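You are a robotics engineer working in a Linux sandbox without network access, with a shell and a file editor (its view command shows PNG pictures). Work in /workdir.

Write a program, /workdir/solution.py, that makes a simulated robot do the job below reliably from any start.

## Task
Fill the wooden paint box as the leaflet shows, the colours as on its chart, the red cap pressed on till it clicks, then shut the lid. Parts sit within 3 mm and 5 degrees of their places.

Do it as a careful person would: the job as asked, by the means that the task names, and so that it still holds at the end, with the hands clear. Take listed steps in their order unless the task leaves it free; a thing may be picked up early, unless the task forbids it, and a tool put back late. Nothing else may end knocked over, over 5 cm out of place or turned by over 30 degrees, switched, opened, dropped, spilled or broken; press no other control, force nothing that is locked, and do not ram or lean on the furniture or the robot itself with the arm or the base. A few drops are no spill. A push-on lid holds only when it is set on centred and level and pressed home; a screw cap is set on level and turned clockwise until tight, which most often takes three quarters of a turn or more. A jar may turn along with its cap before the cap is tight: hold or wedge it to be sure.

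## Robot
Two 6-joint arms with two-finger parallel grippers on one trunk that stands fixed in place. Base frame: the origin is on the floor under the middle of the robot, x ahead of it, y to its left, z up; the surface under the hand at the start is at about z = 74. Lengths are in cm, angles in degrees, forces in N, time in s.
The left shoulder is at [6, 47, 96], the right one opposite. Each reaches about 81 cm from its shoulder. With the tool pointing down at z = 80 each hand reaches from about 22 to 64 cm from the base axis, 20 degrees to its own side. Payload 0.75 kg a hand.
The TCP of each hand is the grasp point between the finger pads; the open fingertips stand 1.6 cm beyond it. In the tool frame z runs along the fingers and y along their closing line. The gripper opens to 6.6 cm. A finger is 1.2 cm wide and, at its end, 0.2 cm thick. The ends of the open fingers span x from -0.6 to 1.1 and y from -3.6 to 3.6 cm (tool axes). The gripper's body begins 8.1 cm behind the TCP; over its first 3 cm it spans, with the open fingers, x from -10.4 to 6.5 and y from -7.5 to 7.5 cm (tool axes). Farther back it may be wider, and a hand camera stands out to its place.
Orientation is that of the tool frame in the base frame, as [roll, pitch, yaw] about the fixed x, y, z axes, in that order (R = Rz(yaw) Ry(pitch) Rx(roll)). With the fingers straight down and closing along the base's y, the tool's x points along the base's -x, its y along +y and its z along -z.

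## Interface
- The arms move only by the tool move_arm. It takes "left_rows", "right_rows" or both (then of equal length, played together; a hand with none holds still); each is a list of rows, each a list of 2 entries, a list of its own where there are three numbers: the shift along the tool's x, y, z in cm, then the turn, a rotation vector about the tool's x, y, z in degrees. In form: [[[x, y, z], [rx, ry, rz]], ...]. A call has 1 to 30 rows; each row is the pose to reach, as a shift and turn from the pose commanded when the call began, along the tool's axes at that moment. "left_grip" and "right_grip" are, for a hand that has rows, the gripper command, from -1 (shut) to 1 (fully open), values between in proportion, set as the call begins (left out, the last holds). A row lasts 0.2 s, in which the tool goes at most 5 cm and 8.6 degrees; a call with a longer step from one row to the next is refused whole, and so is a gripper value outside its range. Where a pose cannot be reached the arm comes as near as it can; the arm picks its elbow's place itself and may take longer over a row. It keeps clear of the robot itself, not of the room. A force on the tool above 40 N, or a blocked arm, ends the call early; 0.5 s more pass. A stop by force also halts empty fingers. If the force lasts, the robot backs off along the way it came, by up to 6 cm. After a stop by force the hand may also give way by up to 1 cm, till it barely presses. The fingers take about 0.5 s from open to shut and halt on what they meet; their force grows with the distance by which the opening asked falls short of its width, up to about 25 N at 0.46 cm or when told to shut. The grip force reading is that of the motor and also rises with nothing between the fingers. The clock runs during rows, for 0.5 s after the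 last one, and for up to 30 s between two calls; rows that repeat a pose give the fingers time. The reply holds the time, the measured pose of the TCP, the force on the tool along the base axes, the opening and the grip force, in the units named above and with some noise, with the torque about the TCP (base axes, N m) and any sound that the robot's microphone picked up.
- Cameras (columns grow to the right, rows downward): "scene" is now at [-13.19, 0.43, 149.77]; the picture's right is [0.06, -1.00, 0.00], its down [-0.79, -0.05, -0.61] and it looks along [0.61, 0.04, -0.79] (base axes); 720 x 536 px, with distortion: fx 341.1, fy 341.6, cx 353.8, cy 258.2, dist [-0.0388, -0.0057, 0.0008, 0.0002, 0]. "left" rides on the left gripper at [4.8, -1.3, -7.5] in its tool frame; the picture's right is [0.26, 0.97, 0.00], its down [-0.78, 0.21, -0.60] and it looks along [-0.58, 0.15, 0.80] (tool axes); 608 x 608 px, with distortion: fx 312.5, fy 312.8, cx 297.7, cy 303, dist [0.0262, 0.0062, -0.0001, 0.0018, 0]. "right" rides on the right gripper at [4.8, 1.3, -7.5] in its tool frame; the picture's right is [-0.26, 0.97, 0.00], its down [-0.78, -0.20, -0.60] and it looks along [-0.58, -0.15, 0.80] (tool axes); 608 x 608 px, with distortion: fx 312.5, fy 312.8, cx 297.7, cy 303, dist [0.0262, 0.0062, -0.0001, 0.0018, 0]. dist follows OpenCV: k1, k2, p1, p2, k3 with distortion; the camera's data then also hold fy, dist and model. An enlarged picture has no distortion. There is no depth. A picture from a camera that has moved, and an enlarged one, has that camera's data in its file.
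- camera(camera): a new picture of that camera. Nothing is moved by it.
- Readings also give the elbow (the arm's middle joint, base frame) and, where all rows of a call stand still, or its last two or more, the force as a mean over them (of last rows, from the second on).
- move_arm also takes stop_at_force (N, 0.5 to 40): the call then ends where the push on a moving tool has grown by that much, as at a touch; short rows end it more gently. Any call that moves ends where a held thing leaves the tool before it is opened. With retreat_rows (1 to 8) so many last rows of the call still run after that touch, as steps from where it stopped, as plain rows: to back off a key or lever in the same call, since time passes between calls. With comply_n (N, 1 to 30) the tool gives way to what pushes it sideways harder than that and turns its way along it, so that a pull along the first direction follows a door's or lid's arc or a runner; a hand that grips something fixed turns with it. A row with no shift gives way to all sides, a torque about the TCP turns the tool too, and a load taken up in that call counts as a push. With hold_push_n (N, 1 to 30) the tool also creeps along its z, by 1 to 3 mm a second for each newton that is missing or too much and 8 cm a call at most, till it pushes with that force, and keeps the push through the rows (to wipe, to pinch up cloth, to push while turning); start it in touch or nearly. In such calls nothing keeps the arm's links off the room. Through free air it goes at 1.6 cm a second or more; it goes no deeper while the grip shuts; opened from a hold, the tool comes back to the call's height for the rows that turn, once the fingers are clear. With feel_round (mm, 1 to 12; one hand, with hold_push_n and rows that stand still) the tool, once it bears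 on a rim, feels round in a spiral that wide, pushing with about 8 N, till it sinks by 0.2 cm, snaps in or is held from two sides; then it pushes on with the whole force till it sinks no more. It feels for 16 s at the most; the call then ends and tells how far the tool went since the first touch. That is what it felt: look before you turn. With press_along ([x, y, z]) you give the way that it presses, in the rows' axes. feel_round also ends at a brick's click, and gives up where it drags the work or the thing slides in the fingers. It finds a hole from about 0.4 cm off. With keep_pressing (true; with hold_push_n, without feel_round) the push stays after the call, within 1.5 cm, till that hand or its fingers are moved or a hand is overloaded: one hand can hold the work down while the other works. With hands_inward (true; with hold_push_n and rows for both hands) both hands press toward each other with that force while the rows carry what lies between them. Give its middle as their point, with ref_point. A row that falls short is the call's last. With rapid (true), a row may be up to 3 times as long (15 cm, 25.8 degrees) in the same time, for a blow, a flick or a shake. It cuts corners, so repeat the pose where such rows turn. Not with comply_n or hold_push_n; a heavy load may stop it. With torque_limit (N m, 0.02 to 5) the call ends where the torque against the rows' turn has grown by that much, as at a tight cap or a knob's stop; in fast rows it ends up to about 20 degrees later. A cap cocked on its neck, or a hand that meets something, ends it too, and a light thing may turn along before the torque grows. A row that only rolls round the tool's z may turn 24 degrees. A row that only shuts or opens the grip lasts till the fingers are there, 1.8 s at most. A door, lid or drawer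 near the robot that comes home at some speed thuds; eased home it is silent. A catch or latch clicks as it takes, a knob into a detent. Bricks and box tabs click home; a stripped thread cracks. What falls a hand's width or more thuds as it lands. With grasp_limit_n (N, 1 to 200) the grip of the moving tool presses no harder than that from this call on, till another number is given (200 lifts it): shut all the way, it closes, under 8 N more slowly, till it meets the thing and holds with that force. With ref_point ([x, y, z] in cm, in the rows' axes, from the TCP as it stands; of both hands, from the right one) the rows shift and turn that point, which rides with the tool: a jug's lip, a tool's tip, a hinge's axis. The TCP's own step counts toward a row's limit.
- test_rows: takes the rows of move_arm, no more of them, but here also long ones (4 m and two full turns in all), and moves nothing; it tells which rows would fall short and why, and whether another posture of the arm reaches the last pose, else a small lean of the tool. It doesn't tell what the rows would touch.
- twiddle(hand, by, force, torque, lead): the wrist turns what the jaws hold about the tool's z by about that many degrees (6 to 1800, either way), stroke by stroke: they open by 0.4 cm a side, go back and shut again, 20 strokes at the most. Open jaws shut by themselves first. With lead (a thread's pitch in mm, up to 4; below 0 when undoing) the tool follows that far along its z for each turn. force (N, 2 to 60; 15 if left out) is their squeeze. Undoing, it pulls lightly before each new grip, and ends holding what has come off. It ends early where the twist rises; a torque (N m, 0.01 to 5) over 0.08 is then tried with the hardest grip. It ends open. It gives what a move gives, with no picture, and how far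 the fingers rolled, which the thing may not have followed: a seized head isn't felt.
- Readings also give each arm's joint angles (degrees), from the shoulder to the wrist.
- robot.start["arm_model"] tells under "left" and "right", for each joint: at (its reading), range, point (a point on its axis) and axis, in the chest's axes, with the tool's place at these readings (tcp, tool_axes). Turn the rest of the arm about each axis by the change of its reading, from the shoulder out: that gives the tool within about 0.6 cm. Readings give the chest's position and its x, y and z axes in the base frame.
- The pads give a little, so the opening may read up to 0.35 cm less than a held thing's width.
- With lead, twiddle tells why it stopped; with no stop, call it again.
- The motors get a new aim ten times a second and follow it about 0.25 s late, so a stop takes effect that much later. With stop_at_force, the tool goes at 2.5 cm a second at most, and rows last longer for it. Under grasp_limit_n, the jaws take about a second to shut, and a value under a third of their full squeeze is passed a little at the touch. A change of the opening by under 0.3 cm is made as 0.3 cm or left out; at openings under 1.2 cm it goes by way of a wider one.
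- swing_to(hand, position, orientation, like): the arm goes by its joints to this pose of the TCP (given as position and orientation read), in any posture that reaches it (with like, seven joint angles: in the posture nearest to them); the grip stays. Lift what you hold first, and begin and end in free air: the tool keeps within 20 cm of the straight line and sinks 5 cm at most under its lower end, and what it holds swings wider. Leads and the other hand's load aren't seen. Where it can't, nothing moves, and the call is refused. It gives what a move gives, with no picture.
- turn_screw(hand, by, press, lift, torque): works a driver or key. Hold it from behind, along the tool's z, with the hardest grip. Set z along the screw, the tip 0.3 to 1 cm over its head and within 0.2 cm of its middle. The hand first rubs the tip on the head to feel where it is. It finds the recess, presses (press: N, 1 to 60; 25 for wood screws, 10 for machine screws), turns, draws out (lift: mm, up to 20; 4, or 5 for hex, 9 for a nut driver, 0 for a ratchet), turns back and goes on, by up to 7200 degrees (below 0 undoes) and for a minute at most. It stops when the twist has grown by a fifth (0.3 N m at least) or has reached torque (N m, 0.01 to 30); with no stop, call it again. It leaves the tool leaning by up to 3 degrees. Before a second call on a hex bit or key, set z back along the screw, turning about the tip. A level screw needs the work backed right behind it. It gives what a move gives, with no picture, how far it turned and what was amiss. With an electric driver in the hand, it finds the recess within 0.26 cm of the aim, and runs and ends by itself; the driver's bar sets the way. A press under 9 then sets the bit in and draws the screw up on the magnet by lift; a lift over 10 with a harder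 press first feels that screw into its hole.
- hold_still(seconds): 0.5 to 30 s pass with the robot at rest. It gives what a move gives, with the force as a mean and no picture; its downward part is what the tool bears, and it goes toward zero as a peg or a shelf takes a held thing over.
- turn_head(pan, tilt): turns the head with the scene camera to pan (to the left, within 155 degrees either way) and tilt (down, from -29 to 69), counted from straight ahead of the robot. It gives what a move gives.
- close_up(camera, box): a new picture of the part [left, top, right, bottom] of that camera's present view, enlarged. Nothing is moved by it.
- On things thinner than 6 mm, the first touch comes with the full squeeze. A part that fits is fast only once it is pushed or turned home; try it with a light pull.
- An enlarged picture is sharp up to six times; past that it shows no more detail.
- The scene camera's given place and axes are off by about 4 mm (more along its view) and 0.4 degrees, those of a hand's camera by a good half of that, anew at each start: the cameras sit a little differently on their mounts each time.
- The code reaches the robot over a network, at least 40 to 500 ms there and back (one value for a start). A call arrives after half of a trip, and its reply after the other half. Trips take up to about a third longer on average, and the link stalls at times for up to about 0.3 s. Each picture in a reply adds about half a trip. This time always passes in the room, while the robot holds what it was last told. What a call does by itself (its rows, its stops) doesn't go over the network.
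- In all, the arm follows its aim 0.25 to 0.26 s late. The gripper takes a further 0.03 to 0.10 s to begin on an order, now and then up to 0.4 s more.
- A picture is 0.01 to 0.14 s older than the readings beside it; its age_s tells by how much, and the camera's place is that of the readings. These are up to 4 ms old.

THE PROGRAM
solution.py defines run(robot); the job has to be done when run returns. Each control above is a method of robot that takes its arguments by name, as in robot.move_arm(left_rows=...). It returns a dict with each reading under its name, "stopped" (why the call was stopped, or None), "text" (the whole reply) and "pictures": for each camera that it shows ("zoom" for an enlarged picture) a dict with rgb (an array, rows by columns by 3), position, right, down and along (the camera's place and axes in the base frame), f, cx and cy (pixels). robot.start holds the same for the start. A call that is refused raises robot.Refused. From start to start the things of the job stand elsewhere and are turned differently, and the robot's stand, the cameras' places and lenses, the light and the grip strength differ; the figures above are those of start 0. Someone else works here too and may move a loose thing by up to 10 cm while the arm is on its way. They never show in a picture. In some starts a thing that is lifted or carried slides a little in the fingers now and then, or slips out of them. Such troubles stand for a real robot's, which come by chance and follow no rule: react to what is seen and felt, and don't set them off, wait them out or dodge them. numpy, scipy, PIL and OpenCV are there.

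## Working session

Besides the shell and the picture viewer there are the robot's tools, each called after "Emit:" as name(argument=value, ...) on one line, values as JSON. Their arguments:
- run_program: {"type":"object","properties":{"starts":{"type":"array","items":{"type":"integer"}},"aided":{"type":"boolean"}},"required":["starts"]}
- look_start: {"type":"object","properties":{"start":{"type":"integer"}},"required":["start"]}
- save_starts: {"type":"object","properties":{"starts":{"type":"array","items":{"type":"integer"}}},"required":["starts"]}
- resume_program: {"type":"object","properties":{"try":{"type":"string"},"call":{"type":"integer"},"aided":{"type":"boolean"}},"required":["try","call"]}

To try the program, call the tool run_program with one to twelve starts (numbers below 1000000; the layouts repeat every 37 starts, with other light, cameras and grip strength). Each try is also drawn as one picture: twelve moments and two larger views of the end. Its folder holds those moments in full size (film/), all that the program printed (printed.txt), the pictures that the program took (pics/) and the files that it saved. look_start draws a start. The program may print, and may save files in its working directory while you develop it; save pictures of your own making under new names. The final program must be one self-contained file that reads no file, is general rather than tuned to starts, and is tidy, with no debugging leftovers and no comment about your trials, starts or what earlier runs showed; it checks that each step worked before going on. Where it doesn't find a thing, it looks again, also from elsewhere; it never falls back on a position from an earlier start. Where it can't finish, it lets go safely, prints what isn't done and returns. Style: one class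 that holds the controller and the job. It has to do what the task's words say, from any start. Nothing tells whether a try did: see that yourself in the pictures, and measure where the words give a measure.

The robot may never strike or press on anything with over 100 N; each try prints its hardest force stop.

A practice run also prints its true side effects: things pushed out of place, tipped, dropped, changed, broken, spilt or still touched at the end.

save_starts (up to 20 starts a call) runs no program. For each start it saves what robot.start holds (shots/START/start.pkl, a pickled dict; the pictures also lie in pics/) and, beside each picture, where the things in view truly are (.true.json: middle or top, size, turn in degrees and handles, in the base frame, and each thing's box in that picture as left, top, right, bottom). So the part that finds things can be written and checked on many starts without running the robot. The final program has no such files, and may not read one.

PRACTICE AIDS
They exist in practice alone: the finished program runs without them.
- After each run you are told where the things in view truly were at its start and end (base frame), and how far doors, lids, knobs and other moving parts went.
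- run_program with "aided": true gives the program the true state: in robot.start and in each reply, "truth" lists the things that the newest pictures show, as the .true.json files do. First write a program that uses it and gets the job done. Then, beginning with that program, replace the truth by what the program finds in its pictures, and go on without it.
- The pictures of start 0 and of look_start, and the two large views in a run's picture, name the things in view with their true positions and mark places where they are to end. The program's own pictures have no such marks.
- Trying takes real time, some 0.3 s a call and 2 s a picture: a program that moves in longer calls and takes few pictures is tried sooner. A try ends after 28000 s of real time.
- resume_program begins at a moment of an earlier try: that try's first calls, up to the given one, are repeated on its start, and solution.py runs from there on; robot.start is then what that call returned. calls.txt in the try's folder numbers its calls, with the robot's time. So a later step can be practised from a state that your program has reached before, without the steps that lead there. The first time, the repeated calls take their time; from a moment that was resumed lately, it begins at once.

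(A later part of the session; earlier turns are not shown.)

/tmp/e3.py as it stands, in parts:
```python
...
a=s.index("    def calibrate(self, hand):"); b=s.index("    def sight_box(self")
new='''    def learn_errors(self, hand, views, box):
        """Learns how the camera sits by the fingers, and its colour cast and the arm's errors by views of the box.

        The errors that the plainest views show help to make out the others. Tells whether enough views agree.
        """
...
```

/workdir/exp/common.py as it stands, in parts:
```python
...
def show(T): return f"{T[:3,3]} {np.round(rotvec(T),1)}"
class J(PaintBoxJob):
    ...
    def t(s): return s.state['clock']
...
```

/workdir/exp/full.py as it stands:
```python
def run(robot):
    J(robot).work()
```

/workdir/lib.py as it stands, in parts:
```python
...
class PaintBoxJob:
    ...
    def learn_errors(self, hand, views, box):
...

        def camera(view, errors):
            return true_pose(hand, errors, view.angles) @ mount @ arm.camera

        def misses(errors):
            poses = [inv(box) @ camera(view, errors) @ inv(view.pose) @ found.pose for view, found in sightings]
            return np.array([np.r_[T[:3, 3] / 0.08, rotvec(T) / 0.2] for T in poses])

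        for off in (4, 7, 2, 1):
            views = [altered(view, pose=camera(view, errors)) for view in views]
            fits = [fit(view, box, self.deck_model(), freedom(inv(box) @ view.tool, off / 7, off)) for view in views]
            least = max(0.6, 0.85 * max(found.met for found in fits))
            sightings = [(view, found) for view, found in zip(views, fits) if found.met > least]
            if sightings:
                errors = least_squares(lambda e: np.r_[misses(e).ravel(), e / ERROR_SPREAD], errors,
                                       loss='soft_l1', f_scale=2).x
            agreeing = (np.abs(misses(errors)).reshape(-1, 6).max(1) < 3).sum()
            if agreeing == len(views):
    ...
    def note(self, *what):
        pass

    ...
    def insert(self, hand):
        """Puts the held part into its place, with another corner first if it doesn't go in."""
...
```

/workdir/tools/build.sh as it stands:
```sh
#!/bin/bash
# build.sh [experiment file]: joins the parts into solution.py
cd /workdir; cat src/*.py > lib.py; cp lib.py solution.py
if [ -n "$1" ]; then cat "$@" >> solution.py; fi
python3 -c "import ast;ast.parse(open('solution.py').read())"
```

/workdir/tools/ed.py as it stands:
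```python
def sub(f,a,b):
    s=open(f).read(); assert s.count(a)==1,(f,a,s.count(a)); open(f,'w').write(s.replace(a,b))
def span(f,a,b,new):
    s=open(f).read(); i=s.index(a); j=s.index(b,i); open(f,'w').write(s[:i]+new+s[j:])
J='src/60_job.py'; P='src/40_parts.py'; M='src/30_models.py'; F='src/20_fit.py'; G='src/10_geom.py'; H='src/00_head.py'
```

```bash
cd /workdir; cat > /tmp/e4.py <<'EOF'
import sys; sys.path.insert(0,'tools')
from ed import *
sub(J,"""        for off in (4, 7, 2, 1):
""","""        for attempt in range(6):
            off = 3 if sightings else 4 + 2 * attempt
""")
EOF
python3 /tmp/e4.py; tools/build.sh exp/common.py exp/full.py;  python3 tools/cal.py 1 040 041; python3 tools/cal.py 0 037
```

```text
040_start1008 left True 3 7 [0.99 0.97 0.96 0.95 0.97 0.95 0.93] [ -8.99   7.99 -13.93] dev 0.04 t 12.9
040_start1014 left True 3 7 [1.   1.   0.9  0.96 0.99 0.91 1.  ] [ -9.    -8.   -13.97] dev 0.00 t 19.9
040_start1008 right True 3 7 [1.   1.   0.96 0.99 0.99 0.98 0.96] [-9.    8.   13.98] dev 0.02 t 10.7
040_start1014 right True 3 7 [0.99 0.97 0.99 0.9  0.98 0.88 0.99] [ 9.   -8.05 14.08] dev 0.10 t 10.8
040_start1017 left True 3 7 [0.99 1.   1.   1.   1.   1.   0.98] [ -9.     8.01 -13.96] dev 0.03 t 13.0
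040_start1016 left False 14 0 [0.13 0.23 0.25 0.27 0.2  0.26 0.24] [0. 0. 0.] dev 7.56 t 26.4
040_start1017 right True 3 7 [0.94 0.97 0.89 0.98 0.93 1.   0.92] [  9.    -8.   -13.96] dev 0.01 t 9.2
040_start1035 left True 3 7 [1.   0.98 0.98 1.   1.   1.   0.97] [  8.99   7.99 -13.97] dev 0.01 t 8.0
040_start1016 right True 3 7 [1.   1.   0.89 1.   1.   0.99 0.99] [ -8.99  -8.   -13.97] dev 0.02 t 11.0
040_start1035 right True 3 7 [0.96 0.99 1.   1.   1.   1.   0.99] [  9.    -7.99 -13.98] dev 0.01 t 11.2
040_start208 left True 3 7 [1.   0.98 1.   0.99 0.99 1.   1.  ] [ -9.01   7.96 -13.79] dev 0.05 t 11.1
041_start1000 left True 3 7 [1. 1. 1. 1. 1. 1. 1.] [  8.99  -7.99 -14.01] dev 0.02 t 13.2
040_start208 right True 3 7 [1.   1.   1.   1.   1.   1.   0.99] [-8.98  7.94 14.08] dev 0.22 t 14.9
041_start1000 right True 3 7 [0.97 1.   0.94 0.95 0.97 0.98 0.95] [ -9.     8.   -13.95] dev 0.03 t 12.1
041_start1003 left True 3 7 [0.99 1.   1.   1.   1.   0.98 0.97] [ 9.   -7.99 13.95] dev 0.01 t 11.7
041_start1003 right True 3 7 [0.99 0.98 0.98 0.96 0.97 0.9  1.  ] [-9.   -7.99 13.97] dev 0.01 t 10.6
041_start1005 left True 3 7 [1.   0.99 0.97 1.   1.   0.97 0.99] [  9.     7.99 -13.94] dev 0.01 t 14.4
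041_start1005 right True 3 7 [0.99 1.   0.99 0.98 1.   0.99 0.96] [ -9.03   8.01 -13.89] dev 0.09 t 11.8
041_start1017 left True 3 7 [0.98 1.   1.   1.   1.   1.   0.98] [ -9.     8.   -13.98] dev 0.02 t 15.0
041_start1017 right True 3 7 [0.93 0.96 0.86 0.99 0.93 1.   0.92] [  9.    -8.   -13.95] dev 0.01 t 7.8
041_start1022 left True 3 7 [1.   0.96 1.   1.   0.99 0.98 1.  ] [-4.01 -3.82 -7.96] dev nan t 8.6
041_start1035 left True 3 7 [1.   0.99 0.98 1.   1.   1.   0.98] [  8.99   7.99 -13.96] dev 0.01 t 5.5
041_start1035 right True 3 7 [0.96 0.99 1.   1.   1.   1.   0.99] [  9.    -7.99 -13.98] dev 0.01 t 5.7
037_start185 left True 4 7 [0.95 0.96 0.95 0.99 0.97 0.96 0.99] [-0.06  0.86  0.73] dev 0.01 t 4.7
037_start186 left True 3 7 [1.   1.   1.   1.   0.99 1.   1.  ] [-0.71 -1.47 -3.03] dev 0.21 t 8.1
037_start185 right True 4 7 [0.99 1.   0.96 0.99 0.97 1.   0.95] [ 0.08 -2.03  1.07] dev 0.02 t 4.1
037_start186 right True 4 7 [0.98 0.99 0.94 0.97 0.96 0.99 0.92] [0.45 1.01 1.03] dev 0.02 t 4.1
037_start187 left True 4 7 [0.97 0.91 0.91 0.97 0.91 0.97 0.92] [-4.77 -1.78 -2.41] dev 0.13 t 4.6
037_start188 left True 4 7 [1.   0.97 0.99 1.   0.97 0.98 1.  ] [-1.98  1.29  1.81] dev 0.01 t 4.7
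037_start188 right True 4 7 [0.99 1.   1.   1.   0.99 1.   1.  ] [-0.25  0.55 -0.92] dev 0.01 t 4.3
037_start189 left True 4 7 [1.   1.   1.   1.   1.   0.97 0.91] [-0.57 -1.45  0.85] dev 0.02 t 5.4
037_start189 right True 4 7 [0.99 0.99 1.   0.99 1.   0.96 1.  ] [ 2.59 -1.64  1.32] dev 0.01 t 4.4
037_start187 right True 3 5 [0.91 0.79 0.92 0.79 0.92 0.99 0.92] [ 1.18  0.56 -7.56] dev 0.11 t 22.8
037_start191 left True 4 7 [0.98 0.97 0.95 0.98 0.89 0.92 0.96] [ 0.03 -1.73  1.04] dev 0.01 t 5.2
037_start199 left True 4 7 [1.   0.9  0.95 0.98 0.95 0.97 0.97] [-1.5  -0.31 -1.48] dev 0.01 t 4.4
037_start191 right True 3 7 [0.99 0.99 0.98 0.93 0.99 0.99 0.93] [ 2.12  2.17 -1.51] dev 0.03 t 7.8
037_start199 right True 4 7 [0.98 0.93 0.95 0.92 0.96 0.89 0.98] [0.72 1.27 0.55] dev 0.02 t 4.7
037_start200 left True 4 7 [1.   1.   0.92 0.97 0.98 0.93 1.  ] [-4.05  0.79  0.95] dev 0.01 t 4.9
037_start207 left True 4 7 [0.97 0.97 0.94 0.97 0.9  0.97 0.96] [ 2.09  0.16 -2.47] dev 0.01 t 4.9
037_start200 right True 4 7 [0.98 0.96 0.97 0.94 0.99 0.9  0.98] [-2.76 -4.74  1.62] dev 0.02 t 4.1
037_start207 right True 4 7 [0.95 0.99 0.94 0.96 0.98 0.93 0.99] [-0.75  2.21  2.62] dev 0.01 t 4.3
037_start215 left True 4 7 [0.98 0.98 0.98 0.98 0.99 0.95 0.97] [-1.56  0.85 -1.54] dev 0.02 t 4.9
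037_start208 left True 3 7 [1.   0.98 1.   1.   0.99 0.99 0.99] [-3.95 -3.8  -8.11] dev 0.07 t 8.3
037_start215 right True 4 7 [1.   1.   0.99 0.96 0.99 0.99 0.99] [ 3.17  4.08 -0.8 ] dev 0.02 t 4.5
037_start208 right True 3 7 [1. 1. 1. 1. 1. 1. 1.] [ 0.45  2.08 -0.81] dev 0.22 t 5.3
```

```bash
cd /workdir; grep -E "ERR|STOP|SOUND|TEXT|merit|survey" runs/041_*/log.txt | cut -c1-220; for r in runs/041_*; do echo $r; grep -E "snug" $r/log.txt | awk '{ if ($8-$10 < 0.55) print }' | cut -c1-140; done
```

```text
runs/041_start1000/log.txt: 108.5 #60 merit purple 0.74 [51.56 19.68 75.31] tilt 0 | 0.58 [43.19 25.68 75.34] tilt 0 | 0.57 [37.6  20.99 75.25] tilt 3 |
runs/041_start1000/log.txt: 108.5 #60 merit brush 0.49 [ 59.96 -34.87  75.04] tilt 0 | -0.11 [ 36.06 -12.51  75.11] tilt 0 | -0.20 [ 32.69 -37.49  75.03] tilt 0 |
runs/041_start1000/log.txt: 108.5 #60 merit vial 0.17 [ 44.63 -33.79  75.42] tilt 0 | 0.16 [ 44.09 -31.98  75.46] tilt 0 | 0.05 [ 46.28 -33.43  75.29] tilt 0 |
runs/041_start1000/log.txt: 108.5 #60 merit cap 0.68 [ 32.82 -29.57  75.09] tilt 25 | -0.17 [ 50.56 -11.06  75.02] tilt 0 | -0.31 [ 47.27 -12.74  74.99] tilt 0 |
runs/041_start1000/log.txt: 108.5 #60 merit brush 0.49 [ 59.96 -34.87  75.04] tilt 0 | -0.11 [ 36.06 -12.51  75.11] tilt 0 | -0.20 [ 32.69 -37.49  75.03] tilt 0 |
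runs/041_start1000/log.txt: 108.5 #60 merit vial 0.13 [ 58.99 -37.21  75.41] tilt 0 | 0.02 [48.68 13.6  75.4 ] tilt 0 | -0.08 [ 54.5  -33.81  75.52] tilt 0 |
runs/041_start1000/log.txt: 108.5 #60 survey missing ['vial']
runs/041_start1000/log.txt: 171.3 #89 merit purple 0.72 [51.51 19.75 75.34] tilt 0 | 0.60 [43.2  25.8  75.33] tilt 0 | 0.58 [37.59 21.13 75.24] tilt 3 |
runs/041_start1000/log.txt: 171.3 #89 merit brush 0.70 [ 59.89 -34.84  75.11] tilt 0 | 0.08 [ 59.97 -29.97  75.08] tilt 0 | -0.12 [ 48.45 -23.66  75.04] tilt 0 |
runs/041_start1000/log.txt: 171.3 #89 merit cap 0.70 [ 32.8  -29.57  75.09] tilt 25 | -0.20 [45.07 -1.87 75.11] tilt 0 | -0.23 [44.82  7.6  75.  ] tilt 0 |
runs/041_start1000/log.txt: 171.3 #89 survey missing []
runs/041_start1000/log.txt: 847.4 #575 SOUND heard: snap
runs/041_start1003/log.txt: 128.5 #62 merit purple 0.71 [55.39 39.48 75.28] tilt 0 | 0.49 [45.34 27.18 75.33] tilt 0 | 0.48 [31.55 27.1  75.32] tilt 0 |
runs/041_start1003/log.txt: 128.5 #62 merit blue 0.66 [40.87 32.86 75.31] tilt 0 | 0.41 [55.39 39.48 75.28] tilt 0 | 0.25 [31.55 27.1  75.32] tilt 0 |
runs/041_start1003/log.txt: 128.5 #62 merit brush 0.47 [ 53.36 -28.61  75.16] tilt 0 | 0.05 [27.25 -2.13 75.09] tilt 0 | -0.07 [26.77 25.85 75.  ] tilt 0 |
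runs/041_start1003/log.txt: 128.5 #62 merit vial 0.63 [ 46.27 -24.81  75.4 ] tilt 0 | 0.41 [ 34.89 -33.34  75.38] tilt 0 | 0.41 [ 36.47 -30.18  75.4 ] tilt 0 |
runs/041_start1003/log.txt: 128.5 #62 merit cap 0.65 [ 35.71 -40.15  75.05] tilt 18 | -0.11 [31.62 -7.78 75.  ] tilt 0 | -0.12 [40.98 -7.14 75.04] tilt 0 |
runs/041_start1003/log.txt: 128.5 #62 merit pad 0.66 [ 48.05 -39.72  75.46] tilt 12 | 0.47 [40.43 -0.65 75.43] tilt 10 | 0.34 [44.58  3.35 75.43] tilt 0 |
runs/041_start1003/log.txt: 128.5 #62 merit blue 0.67 [41.04 32.95 75.11] tilt 1 | 0.66 [41.18 33.07 74.91] tilt 2 | 0.66 [40.87 32.86 75.31] tilt 0 |
runs/041_start1003/log.txt: 128.5 #62 merit brush 0.47 [ 53.36 -28.61  75.16] tilt 0 | 0.05 [27.25 -2.13 75.09] tilt 0 | -0.07 [26.77 25.85 75.  ] tilt 0 |
runs/041_start1003/log.txt: 128.5 #62 merit vial 0.63 [ 46.27 -24.81  75.4 ] tilt 0 | 0.18 [56.15 24.19 75.39] tilt 0 | -0.03 [52.08 18.36 75.38] tilt 0 |
runs/041_start1003/log.txt: 128.5 #62 merit cap 0.66 [ 35.77 -40.19  74.96] tilt 19 | 0.65 [ 35.71 -40.15  75.05] tilt 18 | 0.61 [ 35.5  -39.97  75.39] tilt 19 |
runs/041_start1003/log.txt: 128.5 #62 survey missing []
runs/041_start1003/log.txt: 195.8 #89 merit pink 0.73 [31.51 27.37 75.31] tilt 0 | 0.66 [52.15 21.51 75.37] tilt 0 | 0.52 [45.26 27.33 75.36] tilt 0 |
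runs/041_start1003/log.txt: 195.8 #89 merit purple 0.71 [55.39 39.48 75.28] tilt 0 | 0.48 [45.26 27.33 75.36] tilt 0 | 0.45 [31.51 27.37 75.31] tilt 0 |
runs/041_start1003/log.txt: 195.8 #89 merit blue 0.73 [40.86 33.06 75.34] tilt 0 | 0.42 [55.39 39.48 75.28] tilt 0 | 0.23 [45.28 34.56 75.3 ] tilt 0 |
runs/041_start1003/log.txt: 195.8 #89 merit teal 0.75 [51.98 33.66 75.29] tilt 0 | 0.32 [45.26 27.33 75.36] tilt 0 | 0.23 [45.28 34.56 75.3 ] tilt 0 |
runs/041_start1003/log.txt: 195.8 #89 merit cap 0.64 [ 35.71 -40.15  75.05] tilt 18 | -0.13 [45.17 13.33 75.  ] tilt 0 | -0.15 [44.98  7.81 75.09] tilt 0 |
runs/041_start1003/log.txt: 195.8 #89 survey missing []
runs/041_start1003/log.txt: 534.2 #294 ERR green the green is not where it was
runs/041_start1003/log.txt: 539.6 #297 merit black 0.70 [45.33 27.48 75.33] tilt 0 | 0.38 [52.03 21.57 75.51] tilt 0 | 0.35 [45.32 34.67 75.34] tilt 0 |
runs/041_start1003/log.txt:1037.6 #619 SOUND heard: snap
runs/041_start1005/log.txt: 111.6 #62 merit red 0.54 [42.26 35.96 75.3 ] tilt 0 | 0.44 [49.57 24.56 75.35] tilt 0 | 0.44 [56.35 30.61 75.31] tilt 0 |
runs/041_start1005/log.txt: 111.6 #62 merit purple 0.73 [49.15 36.16 75.35] tilt 0 | 0.54 [34.06 35.47 75.32] tilt 0 | 0.43 [35.6  29.97 75.27] tilt 4 |
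runs/041_start1005/log.txt: 111.6 #62 merit green 0.34 [34.06 35.47 75.32] tilt 0 | 0.26 [42.26 35.96 75.3 ] tilt 0 | 0.23 [54.49 44.15 75.32] tilt 0 |
runs/041_start1005/log.txt: 111.6 #62 merit brush 0.54 [ 55.15 -24.87  75.08] tilt 0 | 0.33 [ 55.08 -22.7   75.1 ] tilt 0 | 0.08 [ 55.16 -19.84  75.08] tilt 0 |
runs/041_start1005/log.txt: 111.6 #62 merit cap 0.72 [ 29.13 -28.97  75.1 ] tilt 3 | -0.06 [50.52 24.57 74.86] tilt 18 | -0.32 [ 30.   -15.78  75.03] tilt 17 |
runs/041_start1005/log.txt: 111.6 #62 merit red 0.44 [49.57 24.56 75.35] tilt 0 | 0.41 [49.74 24.82 75.12] tilt 15 | 0.39 [49.65 24.58 75.26] tilt 1 |
runs/041_start1005/log.txt: 111.6 #62 merit green 0.24 [42.66 24.34 75.33] tilt 0 | 0.06 [39.65 -5.15 75.66] tilt 91 | 0.05 [34.39 -4.61 76.44] tilt 91 |
runs/041_start1005/log.txt: 111.6 #62 merit brush 0.54 [ 55.15 -24.87  75.08] tilt 0 | 0.33 [ 55.08 -22.7   75.1 ] tilt 0 | 0.08 [ 55.16 -19.84  75.08] tilt 0 |
runs/041_start1005/log.txt: 111.6 #62 survey missing ['red', 'green']
runs/041_start1005/log.txt: 181.2 #94 merit brush 0.55 [ 55.15 -24.87  75.08] tilt 0 | 0.29 [ 55.09 -22.63  75.1 ] tilt 0 | 0.03 [ 55.16 -19.8   75.08] tilt 0 |
runs/041_start1005/log.txt: 181.2 #94 merit cap 0.75 [ 29.12 -28.97  75.11] tilt 3 | -0.24 [38.87  9.36 75.01] tilt 0 | -0.31 [44.75  8.85 75.11] tilt 0 |
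runs/041_start1005/log.txt: 181.2 #94 merit pot 0.40 [56.8  22.02 75.4 ] tilt 0 | 0.36 [56.66 27.6  75.42] tilt 0 | 0.29 [50.98 22.04 75.39] tilt 0 |
runs/041_start1005/log.txt: 181.2 #94 survey missing []
runs/041_start1005/log.txt: 895.6 #615 SOUND heard: snap
runs/041_start1017/log.txt: 111.5 #62 merit purple 0.63 [46.25 37.3  75.31] tilt 0 | 0.59 [40.58 37.93 75.28] tilt 0 | 0.47 [46.26 31.53 75.33] tilt 0 |
runs/041_start1017/log.txt: 111.5 #62 merit blue 0.68 [55.19 35.06 75.29] tilt 0 | 0.37 [46.25 37.3  75.31] tilt 0 | 0.35 [40.58 37.93 75.28] tilt 0 |
runs/041_start1017/log.txt: 111.5 #62 merit brush 0.60 [ 54.89 -24.65  75.13] tilt 0 | 0.15 [ 53.79 -27.11  75.1 ] tilt 0 | 0.14 [ 53.97 -22.37  74.91] tilt 0 |
runs/041_start1017/log.txt: 111.5 #62 merit purple 0.67 [46.24 37.37 75.29] tilt 2 | 0.67 [46.45 37.41 75.04] tilt 2 | 0.63 [46.25 37.3  75.31] tilt 0 |
runs/041_start1017/log.txt: 111.5 #62 merit brush 0.60 [ 54.89 -24.65  75.13] tilt 0 | 0.15 [ 53.79 -27.11  75.1 ] tilt 0 | 0.14 [ 53.97 -22.37  74.91] tilt 0 |
runs/041_start1017/log.txt: 111.5 #62 survey missing []
runs/041_start1017/log.txt: 166.7 #86 merit purple 0.62 [46.25 37.3  75.31] tilt 0 | 0.57 [40.58 37.93 75.28] tilt 0 | 0.51 [46.25 31.53 75.33] tilt 0 |
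runs/041_start1017/log.txt: 166.7 #86 merit brush 0.60 [ 54.88 -24.65  75.13] tilt 0 | 0.03 [ 54.   -22.03  74.88] tilt 0 | -0.10 [ 37.07 -13.77  75.07] tilt 0 |
runs/041_start1017/log.txt: 166.7 #86 survey missing []
runs/041_start1017/log.txt: 864.2 #589 SOUND heard: snap
runs/041_start1035/log.txt: 115.6 #62 merit orange 0.72 [65.72 28.19 75.31] tilt 0 | 0.69 [48.4  20.17 75.29] tilt 0 | 0.51 [40.93  8.9  75.34] tilt 0 |
runs/041_start1035/log.txt: 115.6 #62 merit blue 0.69 [63.13 16.53 75.3 ] tilt 0 | 0.30 [55.27 19.86 75.31] tilt 0 | 0.26 [54.98 14.08 75.35] tilt 0 |
runs/041_start1035/log.txt: 115.6 #62 merit brush 0.65 [ 64.28 -40.3   75.08] tilt 0 | 0.18 [ 36.95 -31.93  75.04] tilt 1 | 0.17 [ 64.26 -37.28  75.1 ] tilt 0 |
runs/041_start1035/log.txt: 115.6 #62 merit brush 0.65 [ 64.28 -40.3   75.08] tilt 0 | 0.18 [ 36.95 -31.93  75.04] tilt 1 | 0.17 [ 64.26 -37.28  75.1 ] tilt 0 |
runs/041_start1035/log.txt: 115.6 #62 survey missing []
runs/041_start1035/log.txt: 168.2 #83 merit orange 0.71 [65.72 28.19 75.31] tilt 0 | 0.69 [48.4  20.17 75.29] tilt 0 | 0.51 [40.93  8.9  75.34] tilt 0 |
runs/041_start1035/log.txt: 168.2 #83 merit blue 0.70 [63.13 16.53 75.3 ] tilt 0 | 0.29 [55.27 19.86 75.31] tilt 0 | 0.27 [54.98 14.08 75.35] tilt 0 |
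runs/041_start1035/log.txt: 168.2 #83 merit brush 0.65 [ 64.28 -40.3   75.08] tilt 0 | 0.02 [ 34.37 -23.35  75.09] tilt 0 | -0.02 [ 36.93 -31.93  75.08] tilt 0 |
runs/041_start1035/log.txt: 168.2 #83 survey missing []
runs/041_start1035/log.txt:1147.1 #741 SOUND heard: snap
runs/041_start1000
runs/041_start1003
runs/041_start1005
 984.2 #689 snug brush snug 0.67 loose 0.67 discord 0.14 [ 0.12  0.07 -0.01] [-0.   0.1 -0.4]
 990.7 #692 snug brush snug 0.55 loose 0.55 discord 0.09 [0.1  0.16 0.04] [-0.   0.4 -1. ]
runs/041_start1017
runs/041_start1022
runs/041_start1035
1267.2 #821 snug brush snug 0.61 loose 0.61 discord 0.08 [0.1  0.03 0.01] [-0.   0.1 -2.2]
```

```bash
cd /workdir; cat > tools/build.sh <<'EOF'
#!/bin/bash
# build.sh [experiment file]: joins the parts into solution.py; with no experiment file, without the logging hooks
cd /workdir; cat src/*.py > lib.py
python3 - <<'E'
import re
s=open('lib.py').read()
s=re.sub(r"    def note\(self, \*what\):\n        pass\n\n","",s)
s=re.sub(r"(?m)^ *self\.note\(.*\n","",s)
assert 'note(' not in s and 'show(' not in s
open('final.py','w').write(s)
E
if [ -n "$1" ]; then cat lib.py "$@" > solution.py; else cp final.py solution.py; fi
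python3 -c "import ast;ast.parse(open('solution.py').read());ast.parse(open('final.py').read())"
EOF
tools/build.sh exp/common.py exp/full.py; python3 -m pyflakes final.py; awk 'length>120' final.py | wc -l; awk 'length>120 {print FILENAME": "FNR": "length}' final.py | head -40; python3 - <<'E'
import ast,re
s=open('/workdir/final.py').read(); t=ast.parse(s)
names=set()
for n in ast.walk(t):
    if isinstance(n,(ast.FunctionDef,ast.ClassDef)): names.add(n.name)
for n in t.body:
    if isinstance(n,ast.Assign):
        for x in ast.walk(n):
            if isinstance(x,ast.Name) and isinstance(x.ctx,ast.Store): names.add(x.id)
print([n for n in names if len(re.findall(r'\b'+n+r'\b',s))<2])
for f in ast.walk(t):
    if isinstance(f,ast.FunctionDef):
        st={x.id for x in ast.walk(f) if isinstance(x,ast.Name) and isinstance(x.ctx,ast.Store)}|{a.arg for a in f.args.args}
        ld={x.id for x in ast.walk(f) if isinstance(x,ast.Name) and isinstance(x.ctx,ast.Load)}
        if st-ld-{'_'}: print(f.name,st-ld-{'_'})
E
```

```text
19
final.py: 586: 122
final.py: 748: 144
final.py: 767: 122
final.py: 810: 127
final.py: 829: 122
final.py: 883: 124
final.py: 892: 124
final.py: 986: 121
final.py: 1093: 122
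final.py: 1182: 121
final.py: 1292: 122
final.py: 1492: 122
final.py: 1524: 133
final.py: 1586: 133
final.py: 1596: 121
final.py: 1602: 122
final.py: 1626: 121
final.py: 1872: 127
final.py: 1893: 121
['run', '__init__']
finger_edges {'eye'}
python3.13: No module named pyflakes
```

Emit:
run_program(starts=[1022,1001,1002,1004,1006,1007,1009,1010])

```text
start 1022: the program ran to its end; ended at 1614 s after 841 calls; force stops 0; side effects: none; picture: runs/042_start1022/film.png
truly, at the start (base frame, cm): wooden paint box middle [49.1, -6.3, 74.8], turned -73.0 degrees; yellow paint pan middle [32.2, 16.2, 75.2], turned -92.0 degrees; orange paint pan middle [45.8, 22.1, 75.2], turned 159.0 degrees; red paint pan middle [46.0, 16.2, 75.2], turned -88.0 degrees; pink paint pan middle [32.2, 22.0, 75.2], turned -93.0 degrees; purple paint pan middle [46.0, 27.8, 75.2], turned -95.0 degrees; blue paint pan middle [44.6, 34.5, 74.8], turned -70.0 degrees; teal paint pan middle [30.7, 34.1, 74.8], turned -3.0 degrees; green paint pan middle [39.1, 16.2, 75.2], turned -90.0 degrees; beige paint pan middle [52.9, 16.2, 75.2], turned -86.0 degrees; brown paint pan middle [52.8, 28.8, 75.2], turned -12.0 degrees; grey paint pan middle [38.8, 26.5, 75.2], turned 134.0 degrees; black paint pan middle [26.2, 29.1, 74.8], turned -7.0 degrees; mixing dish middle [43.5, -40.5, 75.6], turned 101.0 degrees; lifting pad middle [25.7, -31.0, 75.3], turned -171.0 degrees; water pot middle [35.1, -44.9, 75.5], turned -146.0 degrees
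truly, at the end (base frame, cm): wooden paint box middle [38.0, -2.9, 74.8], turned -105.0 degrees; yellow paint pan middle [45.2, 6.8, 75.7], turned 75.0 degrees; orange paint pan middle [44.4, 4.0, 75.7], turned -105.0 degrees; red paint pan middle [43.6, 1.2, 75.7], turned -105.0 degrees; pink paint pan middle [42.9, -1.6, 75.7], turned 75.0 degrees; purple paint pan middle [42.1, -4.4, 75.7], turned -105.0 degrees; blue paint pan middle [41.3, -7.1, 75.7], turned 75.0 degrees; teal paint pan middle [40.1, 8.2, 75.7], turned 75.0 degrees; green paint pan middle [39.3, 5.4, 75.7], turned 75.0 degrees; beige paint pan middle [38.5, 2.6, 75.7], turned -105.0 degrees; brown paint pan middle [37.8, -0.1, 75.7], turned -105.0 degrees; grey paint pan middle [37.0, -2.9, 75.7], turned -105.0 degrees; black paint pan middle [36.3, -5.7, 75.7], turned 75.0 degrees; mixing dish middle [39.8, -12.9, 75.7], turned -105.0 degrees; water pot cap middle [35.3, -9.5, 76.7], turned 163.0 degrees; blue sieve middle [53.5, -62.7, 75.5], turned -120.0 degrees
Trying again: the black has moved.
Trying again: no hold was found for the pot.
The paint box is filled and shut.

start 1001: the program ran to its end; ended at 1094 s after 688 calls; force stops 0; side effects: none; picture: runs/042_start1001/film.png
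truly, at the start (base frame, cm): wooden paint box middle [42.6, -1.0, 74.8], turned -114.0 degrees; yellow paint pan middle [37.2, 21.2, 75.2], turned -92.0 degrees; orange paint pan middle [57.8, 27.0, 75.2], turned -90.0 degrees; red paint pan middle [51.0, 21.2, 75.2], turned -88.0 degrees; pink paint pan middle [39.0, 27.9, 75.2], turned -163.0 degrees; purple paint pan middle [51.1, 39.1, 74.8], turned -81.0 degrees; blue paint pan middle [57.8, 32.8, 75.2], turned -86.0 degrees; teal paint pan middle [44.0, 27.0, 75.2], turned -88.0 degrees; green paint pan middle [44.1, 21.2, 75.2], turned -90.0 degrees; beige paint pan middle [57.9, 21.2, 75.2], turned -86.0 degrees; brown paint pan middle [37.4, 39.4, 74.8], turned -61.0 degrees; grey paint pan middle [51.0, 30.4, 75.2], turned 59.0 degrees; black paint pan middle [44.3, 39.2, 74.8], turned -71.0 degrees; mixing dish middle [31.7, -39.5, 75.3], turned 94.0 degrees; lifting pad middle [36.6, -27.7, 75.7], turned 31.0 degrees; water pot middle [49.6, -40.0, 75.5], turned -122.0 degrees
truly, at the end (base frame, cm): wooden paint box middle [38.8, -0.2, 74.8], turned -96.0 degrees; yellow paint pan middle [44.4, 10.6, 75.7], turned 84.0 degrees; orange paint pan middle [44.1, 7.7, 75.7], turned 83.0 degrees; red paint pan middle [43.7, 4.8, 75.7], turned -96.0 degrees; pink paint pan middle [43.4, 2.0, 75.7], turned -96.0 degrees; purple paint pan middle [43.1, -0.9, 75.7], turned -96.0 degrees; blue paint pan middle [42.8, -3.8, 75.7], turned -96.0 degrees; teal paint pan middle [39.1, 11.2, 75.7], turned -96.0 degrees; green paint pan middle [38.8, 8.3, 75.7], turned -97.0 degrees; beige paint pan middle [38.5, 5.4, 75.7], turned -97.0 degrees; brown paint pan middle [38.1, 2.6, 75.7], turned 84.0 degrees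; grey paint pan middle [37.9, -0.3, 75.7], turned -96.0 degrees; black paint pan middle [37.5, -3.2, 75.7], turned 84.0 degrees; mixing dish middle [42.2, -9.6, 75.7], turned 84.0 degrees; lifting pad middle [36.7, -11.2, 75.8], turned 84.0 degrees; water pot cap middle [37.2, -7.0, 76.7], turned -24.0 degrees
The paint box is filled and shut.

start 1002: the program ran to its end; ended at 1360 s after 759 calls; force stops 0; side effects: none; picture: runs/042_start1002/film.png
truly, at the start (base frame, cm): wooden paint box middle [49.5, 9.4, 74.8], turned -18.0 degrees; yellow paint pan middle [37.1, 31.2, 75.2], turned -92.0 degrees; orange paint pan middle [60.1, 35.9, 75.2], turned 177.0 degrees; red paint pan middle [50.9, 31.2, 75.2], turned -88.0 degrees; pink paint pan middle [34.6, 48.9, 74.8], turned 102.0 degrees; purple paint pan middle [41.8, 36.8, 75.2], turned -106.0 degrees; blue paint pan middle [62.9, 49.2, 74.8], turned 58.0 degrees; teal paint pan middle [48.7, 36.6, 75.2], turned 130.0 degrees; green paint pan middle [44.0, 31.2, 75.2], turned -90.0 degrees; beige paint pan middle [57.8, 31.2, 75.2], turned -86.0 degrees; brown paint pan middle [43.7, 45.2, 75.2], turned 91.0 degrees; grey paint pan middle [49.6, 49.5, 74.8], turned 14.0 degrees; black paint pan middle [37.1, 42.8, 75.2], turned -94.0 degrees; mixing dish middle [38.9, -19.4, 75.6], turned 65.0 degrees; lifting pad middle [51.4, -25.5, 75.7], turned -91.0 degrees; water pot middle [46.9, -18.0, 75.8], turned 159.0 degrees
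truly, at the end (base frame, cm): wooden paint box middle [39.4, 9.1, 74.8], turned -96.0 degrees; yellow paint pan middle [45.0, 19.9, 75.7], turned 84.0 degrees; orange paint pan middle [44.7, 17.0, 75.7], turned -96.0 degrees; red paint pan middle [44.3, 14.1, 75.7], turned 84.0 degrees; pink paint pan middle [44.0, 11.2, 75.7], turned -96.0 degrees; purple paint pan middle [43.7, 8.4, 75.7], turned 84.0 degrees; blue paint pan middle [43.4, 5.5, 75.7], turned -96.0 degrees; teal paint pan middle [39.7, 20.5, 75.7], turned 84.0 degrees; green paint pan middle [39.4, 17.6, 75.7], turned -96.0 degrees; beige paint pan middle [39.2, 14.7, 75.7], turned -96.0 degrees; brown paint pan middle [38.8, 11.8, 75.7], turned -96.0 degrees; grey paint pan middle [38.5, 9.0, 75.7], turned 84.0 degrees; black paint pan middle [38.2, 6.0, 75.7], turned 83.0 degrees; mixing dish middle [42.8, -0.4, 75.7], turned 84.0 degrees; water pot cap middle [37.8, 2.3, 76.7], turned 170.0 degrees; drying tray middle [47.5, 37.0, 74.4], turned -90.0 degrees
The paint box is filled and shut.

start 1004: the program ran to its end; ended at 1222 s after 781 calls; force stops 0; side effects: none; picture: runs/042_start1004/film.png
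truly, at the start (base frame, cm): wooden paint box middle [53.2, -5.0, 74.8], turned 17.0 degrees; yellow paint pan middle [45.0, 20.1, 75.2], turned -89.0 degrees; orange paint pan middle [60.0, 39.2, 74.8], turned 178.0 degrees; red paint pan middle [58.8, 20.7, 75.2], turned -85.0 degrees; pink paint pan middle [37.2, 39.2, 74.8], turned -18.0 degrees; purple paint pan middle [68.2, 39.6, 74.8], turned -156.0 degrees; blue paint pan middle [65.2, 32.6, 75.2], turned -84.0 degrees; teal paint pan middle [51.7, 26.2, 75.2], turned -85.0 degrees; green paint pan middle [51.9, 20.4, 75.2], turned -87.0 degrees; beige paint pan middle [65.7, 21.0, 75.2], turned -83.0 degrees; brown paint pan middle [51.4, 32.0, 75.2], turned -87.0 degrees; grey paint pan middle [58.6, 26.5, 75.2], turned -81.0 degrees; black paint pan middle [57.5, 31.5, 75.2], turned 34.0 degrees; mixing dish middle [50.0, -25.0, 75.6], turned -90.0 degrees; lifting pad middle [38.3, -35.1, 75.7], turned 22.0 degrees; water pot middle [55.4, -32.6, 75.8], turned 0.0 degrees
truly, at the end (base frame, cm): wooden paint box middle [43.0, -2.8, 74.8], turned -96.0 degrees; yellow paint pan middle [48.6, 8.0, 75.7], turned -97.0 degrees; orange paint pan middle [48.3, 5.0, 75.7], turned -96.0 degrees; red paint pan middle [48.0, 2.2, 75.7], turned -96.0 degrees; pink paint pan middle [47.6, -0.8, 75.7], turned 84.0 degrees; purple paint pan middle [47.4, -3.6, 75.7], turned 84.0 degrees; blue paint pan middle [47.1, -6.5, 75.7], turned -96.0 degrees; teal paint pan middle [43.4, 8.5, 75.7], turned -96.0 degrees; green paint pan middle [43.0, 5.6, 75.7], turned -97.0 degrees; brown paint pan middle [42.4, -0.2, 75.7], turned -97.0 degrees; grey paint pan middle [42.1, -3.1, 75.7], turned -96.0 degrees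; black paint pan middle [41.8, -6.0, 75.7], turned -96.0 degrees
Trying again: the fingers did not get round the brush.
The paint box is filled and shut.

start 1006: the program ran to its end; ended at 1082 s after 730 calls; force stops 0; side effects: none; picture: runs/042_start1006/film.png
truly, at the start (base frame, cm): wooden paint box middle [45.6, -1.2, 74.8], turned 109.0 degrees; yellow paint pan middle [37.2, 21.2, 75.2], turned -92.0 degrees; orange paint pan middle [61.3, 39.3, 74.8], turned 98.0 degrees; red paint pan middle [51.0, 21.2, 75.2], turned -88.0 degrees; pink paint pan middle [41.6, 32.2, 75.2], turned 177.0 degrees; purple paint pan middle [47.9, 32.3, 75.2], turned 155.0 degrees; blue paint pan middle [56.6, 29.9, 75.2], turned 82.0 degrees; teal paint pan middle [44.1, 27.0, 75.2], turned -88.0 degrees; green paint pan middle [44.1, 21.2, 75.2], turned -90.0 degrees; beige paint pan middle [57.9, 21.2, 75.2], turned -86.0 degrees; brown paint pan middle [45.7, 39.4, 74.8], turned -153.0 degrees; grey paint pan middle [51.0, 27.0, 75.2], turned -83.0 degrees; black paint pan middle [37.2, 32.8, 75.2], turned -94.0 degrees; mixing dish middle [39.7, -34.9, 75.6], turned -15.0 degrees; lifting pad middle [47.4, -43.7, 74.9], turned -5.0 degrees; water pot middle [55.2, -32.5, 75.8], turned -7.0 degrees
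truly, at the end (base frame, cm): wooden paint box middle [39.2, 2.8, 74.8], turned -95.0 degrees; yellow paint pan middle [44.6, 13.6, 75.7], turned 85.0 degrees; orange paint pan middle [44.3, 10.7, 75.7], turned -95.0 degrees; red paint pan middle [44.0, 7.8, 75.7], turned -95.0 degrees; pink paint pan middle [43.8, 4.9, 75.7], turned -95.0 degrees; purple paint pan middle [43.5, 2.1, 75.7], turned -95.0 degrees; blue paint pan middle [43.3, -0.9, 75.7], turned 85.0 degrees; teal paint pan middle [39.3, 14.2, 75.7], turned 85.0 degrees; green paint pan middle [39.0, 11.2, 75.7], turned -95.0 degrees; beige paint pan middle [38.8, 8.3, 75.7], turned -95.0 degrees; brown paint pan middle [38.6, 5.4, 75.7], turned -96.0 degrees; grey paint pan middle [38.3, 2.5, 75.7], turned -95.0 degrees; black paint pan middle [38.1, -0.3, 75.7], turned 85.0 degrees; mixing dish middle [42.8, -6.7, 75.7], turned 85.0 degrees; blue sieve middle [58.5, -57.7, 75.5], turned -120.0 degrees; red sieve middle [58.5, -68.5, 75.5], turned -69.0 degrees
The paint box is filled and shut.

start 1007: the program ran to its end; ended at 1250 s after 722 calls; force stops 0; side effects: none; picture: runs/042_start1007/film.png
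truly, at the start (base frame, cm): wooden paint box middle [49.2, -0.9, 74.8], turned 115.0 degrees; yellow paint pan middle [32.2, 21.2, 75.2], turned -92.0 degrees; orange paint pan middle [45.6, 26.8, 75.2], turned -29.0 degrees; red paint pan middle [46.0, 21.2, 75.2], turned -88.0 degrees; pink paint pan middle [29.4, 38.9, 74.8], turned 87.0 degrees; purple paint pan middle [46.0, 32.8, 75.2], turned -95.0 degrees; blue paint pan middle [52.9, 32.8, 75.2], turned -86.0 degrees; teal paint pan middle [39.1, 27.0, 75.2], turned -88.0 degrees; green paint pan middle [39.1, 21.2, 75.2], turned -90.0 degrees; beige paint pan middle [52.9, 21.2, 75.2], turned -86.0 degrees; brown paint pan middle [54.2, 26.3, 75.2], turned -160.0 degrees; grey paint pan middle [41.5, 39.5, 74.8], turned 145.0 degrees; black paint pan middle [33.5, 29.6, 75.2], turned -150.0 degrees; mixing dish middle [40.0, -25.0, 75.6], turned -90.0 degrees; lifting pad middle [28.7, -28.3, 75.7], turned -43.0 degrees; water pot middle [30.2, -43.9, 75.0], turned -132.0 degrees
truly, at the end (base frame, cm): wooden paint box middle [40.0, 2.2, 74.8], turned -99.0 degrees; yellow paint pan middle [46.1, 12.6, 75.7], turned 81.0 degrees; orange paint pan middle [45.6, 9.8, 75.7], turned -99.0 degrees; red paint pan middle [45.1, 6.9, 75.7], turned -99.0 degrees; pink paint pan middle [44.7, 4.0, 75.7], turned -99.0 degrees; purple paint pan middle [44.2, 1.2, 75.7], turned 81.0 degrees; blue paint pan middle [43.8, -1.7, 75.7], turned -99.0 degrees; teal paint pan middle [40.8, 13.5, 75.7], turned 81.0 degrees; green paint pan middle [40.4, 10.6, 75.7], turned 81.0 degrees; beige paint pan middle [40.0, 7.8, 75.7], turned -99.0 degrees; brown paint pan middle [39.5, 4.9, 75.7], turned 80.0 degrees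; grey paint pan middle [39.1, 2.0, 75.7], turned -100.0 degrees; black paint pan middle [38.5, -0.8, 75.7], turned -99.0 degrees; mixing dish middle [42.8, -7.5, 75.7], turned -99.0 degrees; water pot cap middle [38.0, -4.6, 76.7], turned -116.0 degrees; blue sieve middle [53.5, -57.7, 75.5], turned -120.0 degrees
The paint box is filled and shut.

start 1009: the program ran to its end; ended at 1225 s after 769 calls; force stops 0; side effects: none; picture: runs/042_start1009/film.png
truly, at the start (base frame, cm): wooden paint box middle [47.5, -2.2, 74.8], turned 104.0 degrees; yellow paint pan middle [37.2, 21.2, 75.2], turned -92.0 degrees; orange paint pan middle [53.6, 38.8, 74.8], turned 105.0 degrees; red paint pan middle [51.0, 21.2, 75.2], turned -88.0 degrees; pink paint pan middle [49.2, 26.3, 75.2], turned 166.0 degrees; purple paint pan middle [53.5, 32.6, 75.2], turned 73.0 degrees; blue paint pan middle [59.6, 31.7, 75.2], turned -142.0 degrees; teal paint pan middle [31.0, 37.3, 74.8], turned -169.0 degrees; green paint pan middle [44.1, 21.2, 75.2], turned -90.0 degrees; beige paint pan middle [57.9, 21.2, 75.2], turned -86.0 degrees; brown paint pan middle [40.3, 26.3, 75.2], turned 122.0 degrees; grey paint pan middle [59.4, 39.3, 74.8], turned -24.0 degrees; black paint pan middle [37.2, 32.8, 75.2], turned -94.0 degrees; mixing dish middle [33.9, -41.5, 75.3], turned 60.0 degrees; lifting pad middle [48.2, -37.9, 75.7], turned -113.0 degrees; water pot middle [37.0, -32.8, 75.8], turned -148.0 degrees
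truly, at the end (base frame, cm): wooden paint box middle [38.4, 2.5, 74.8], turned -96.0 degrees; yellow paint pan middle [44.0, 13.3, 75.7], turned 84.0 degrees; orange paint pan middle [43.7, 10.4, 75.7], turned -96.0 degrees; red paint pan middle [43.3, 7.5, 75.7], turned -96.0 degrees; pink paint pan middle [43.0, 4.6, 75.7], turned -96.0 degrees; purple paint pan middle [42.7, 1.7, 75.7], turned -96.0 degrees; blue paint pan middle [42.4, -1.1, 75.7], turned 84.0 degrees; teal paint pan middle [38.7, 13.9, 75.7], turned -96.0 degrees; green paint pan middle [38.4, 11.0, 75.7], turned -96.0 degrees; beige paint pan middle [38.1, 8.2, 75.7], turned -96.0 degrees; brown paint pan middle [37.8, 5.2, 75.7], turned -97.0 degrees; grey paint pan middle [37.4, 2.4, 75.7], turned -96.0 degrees; black paint pan middle [37.2, -0.5, 75.7], turned 83.0 degrees; mixing dish middle [41.7, -7.0, 75.7], turned 84.0 degrees; blue sieve middle [58.5, -57.7, 75.5], turned -120.0 degrees; red sieve middle [58.5, -68.5, 75.5], turned -69.0 degrees
The paint box is filled and shut.

start 1010: the program ran to its end; ended at 1266 s after 859 calls; force stops 0; side effects: none; picture: runs/042_start1010/film.png
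truly, at the start (base frame, cm): wooden paint box middle [51.7, -5.5, 74.8], turned 60.0 degrees; yellow paint pan middle [37.1, 16.2, 75.2], turned -92.0 degrees; orange paint pan middle [57.2, 34.4, 74.8], turned 109.0 degrees; red paint pan middle [50.9, 16.2, 75.2], turned -88.0 degrees; pink paint pan middle [37.1, 22.0, 75.2], turned -93.0 degrees; purple paint pan middle [56.1, 27.8, 75.2], turned -86.0 degrees; blue paint pan middle [63.1, 33.5, 74.8], turned -120.0 degrees; teal paint pan middle [64.2, 19.9, 74.8], turned 7.0 degrees; green paint pan middle [44.0, 16.2, 75.2], turned -90.0 degrees; beige paint pan middle [57.8, 16.2, 75.2], turned -86.0 degrees; brown paint pan middle [44.0, 27.8, 75.2], turned -89.0 degrees; grey paint pan middle [55.1, 21.1, 75.2], turned -103.0 degrees; black paint pan middle [43.8, 22.7, 75.2], turned 176.0 degrees; mixing dish middle [49.3, -48.1, 74.8], turned -15.0 degrees; lifting pad middle [45.0, -39.5, 75.7], turned -85.0 degrees; water pot middle [53.5, -39.4, 75.8], turned 27.0 degrees
truly, at the end (base frame, cm): wooden paint box middle [38.7, -2.7, 74.8], turned -94.0 degrees; yellow paint pan middle [43.9, 8.3, 75.7], turned -94.0 degrees; orange paint pan middle [43.7, 5.4, 75.7], turned 86.0 degrees; red paint pan middle [43.5, 2.5, 75.7], turned -94.0 degrees; pink paint pan middle [43.3, -0.4, 75.7], turned 86.0 degrees; purple paint pan middle [43.1, -3.3, 75.7], turned -94.0 degrees; blue paint pan middle [42.9, -6.2, 75.7], turned -93.0 degrees; teal paint pan middle [38.6, 8.7, 75.7], turned -94.0 degrees; green paint pan middle [38.4, 5.8, 75.7], turned -94.0 degrees; beige paint pan middle [38.2, 2.8, 75.7], turned -94.0 degrees; brown paint pan middle [38.0, 0.0, 75.7], turned -94.0 degrees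; grey paint pan middle [37.8, -3.0, 75.7], turned -94.0 degrees; black paint pan middle [37.6, -5.8, 75.7], turned -94.0 degrees; mixing dish middle [42.5, -12.0, 75.7], turned 86.0 degrees; water pot cap middle [37.4, -9.6, 76.7], turned -4.0 degrees; blue sieve middle [58.5, -62.7, 75.5], turned -120.0 degrees
The paint box is filled and shut.
```

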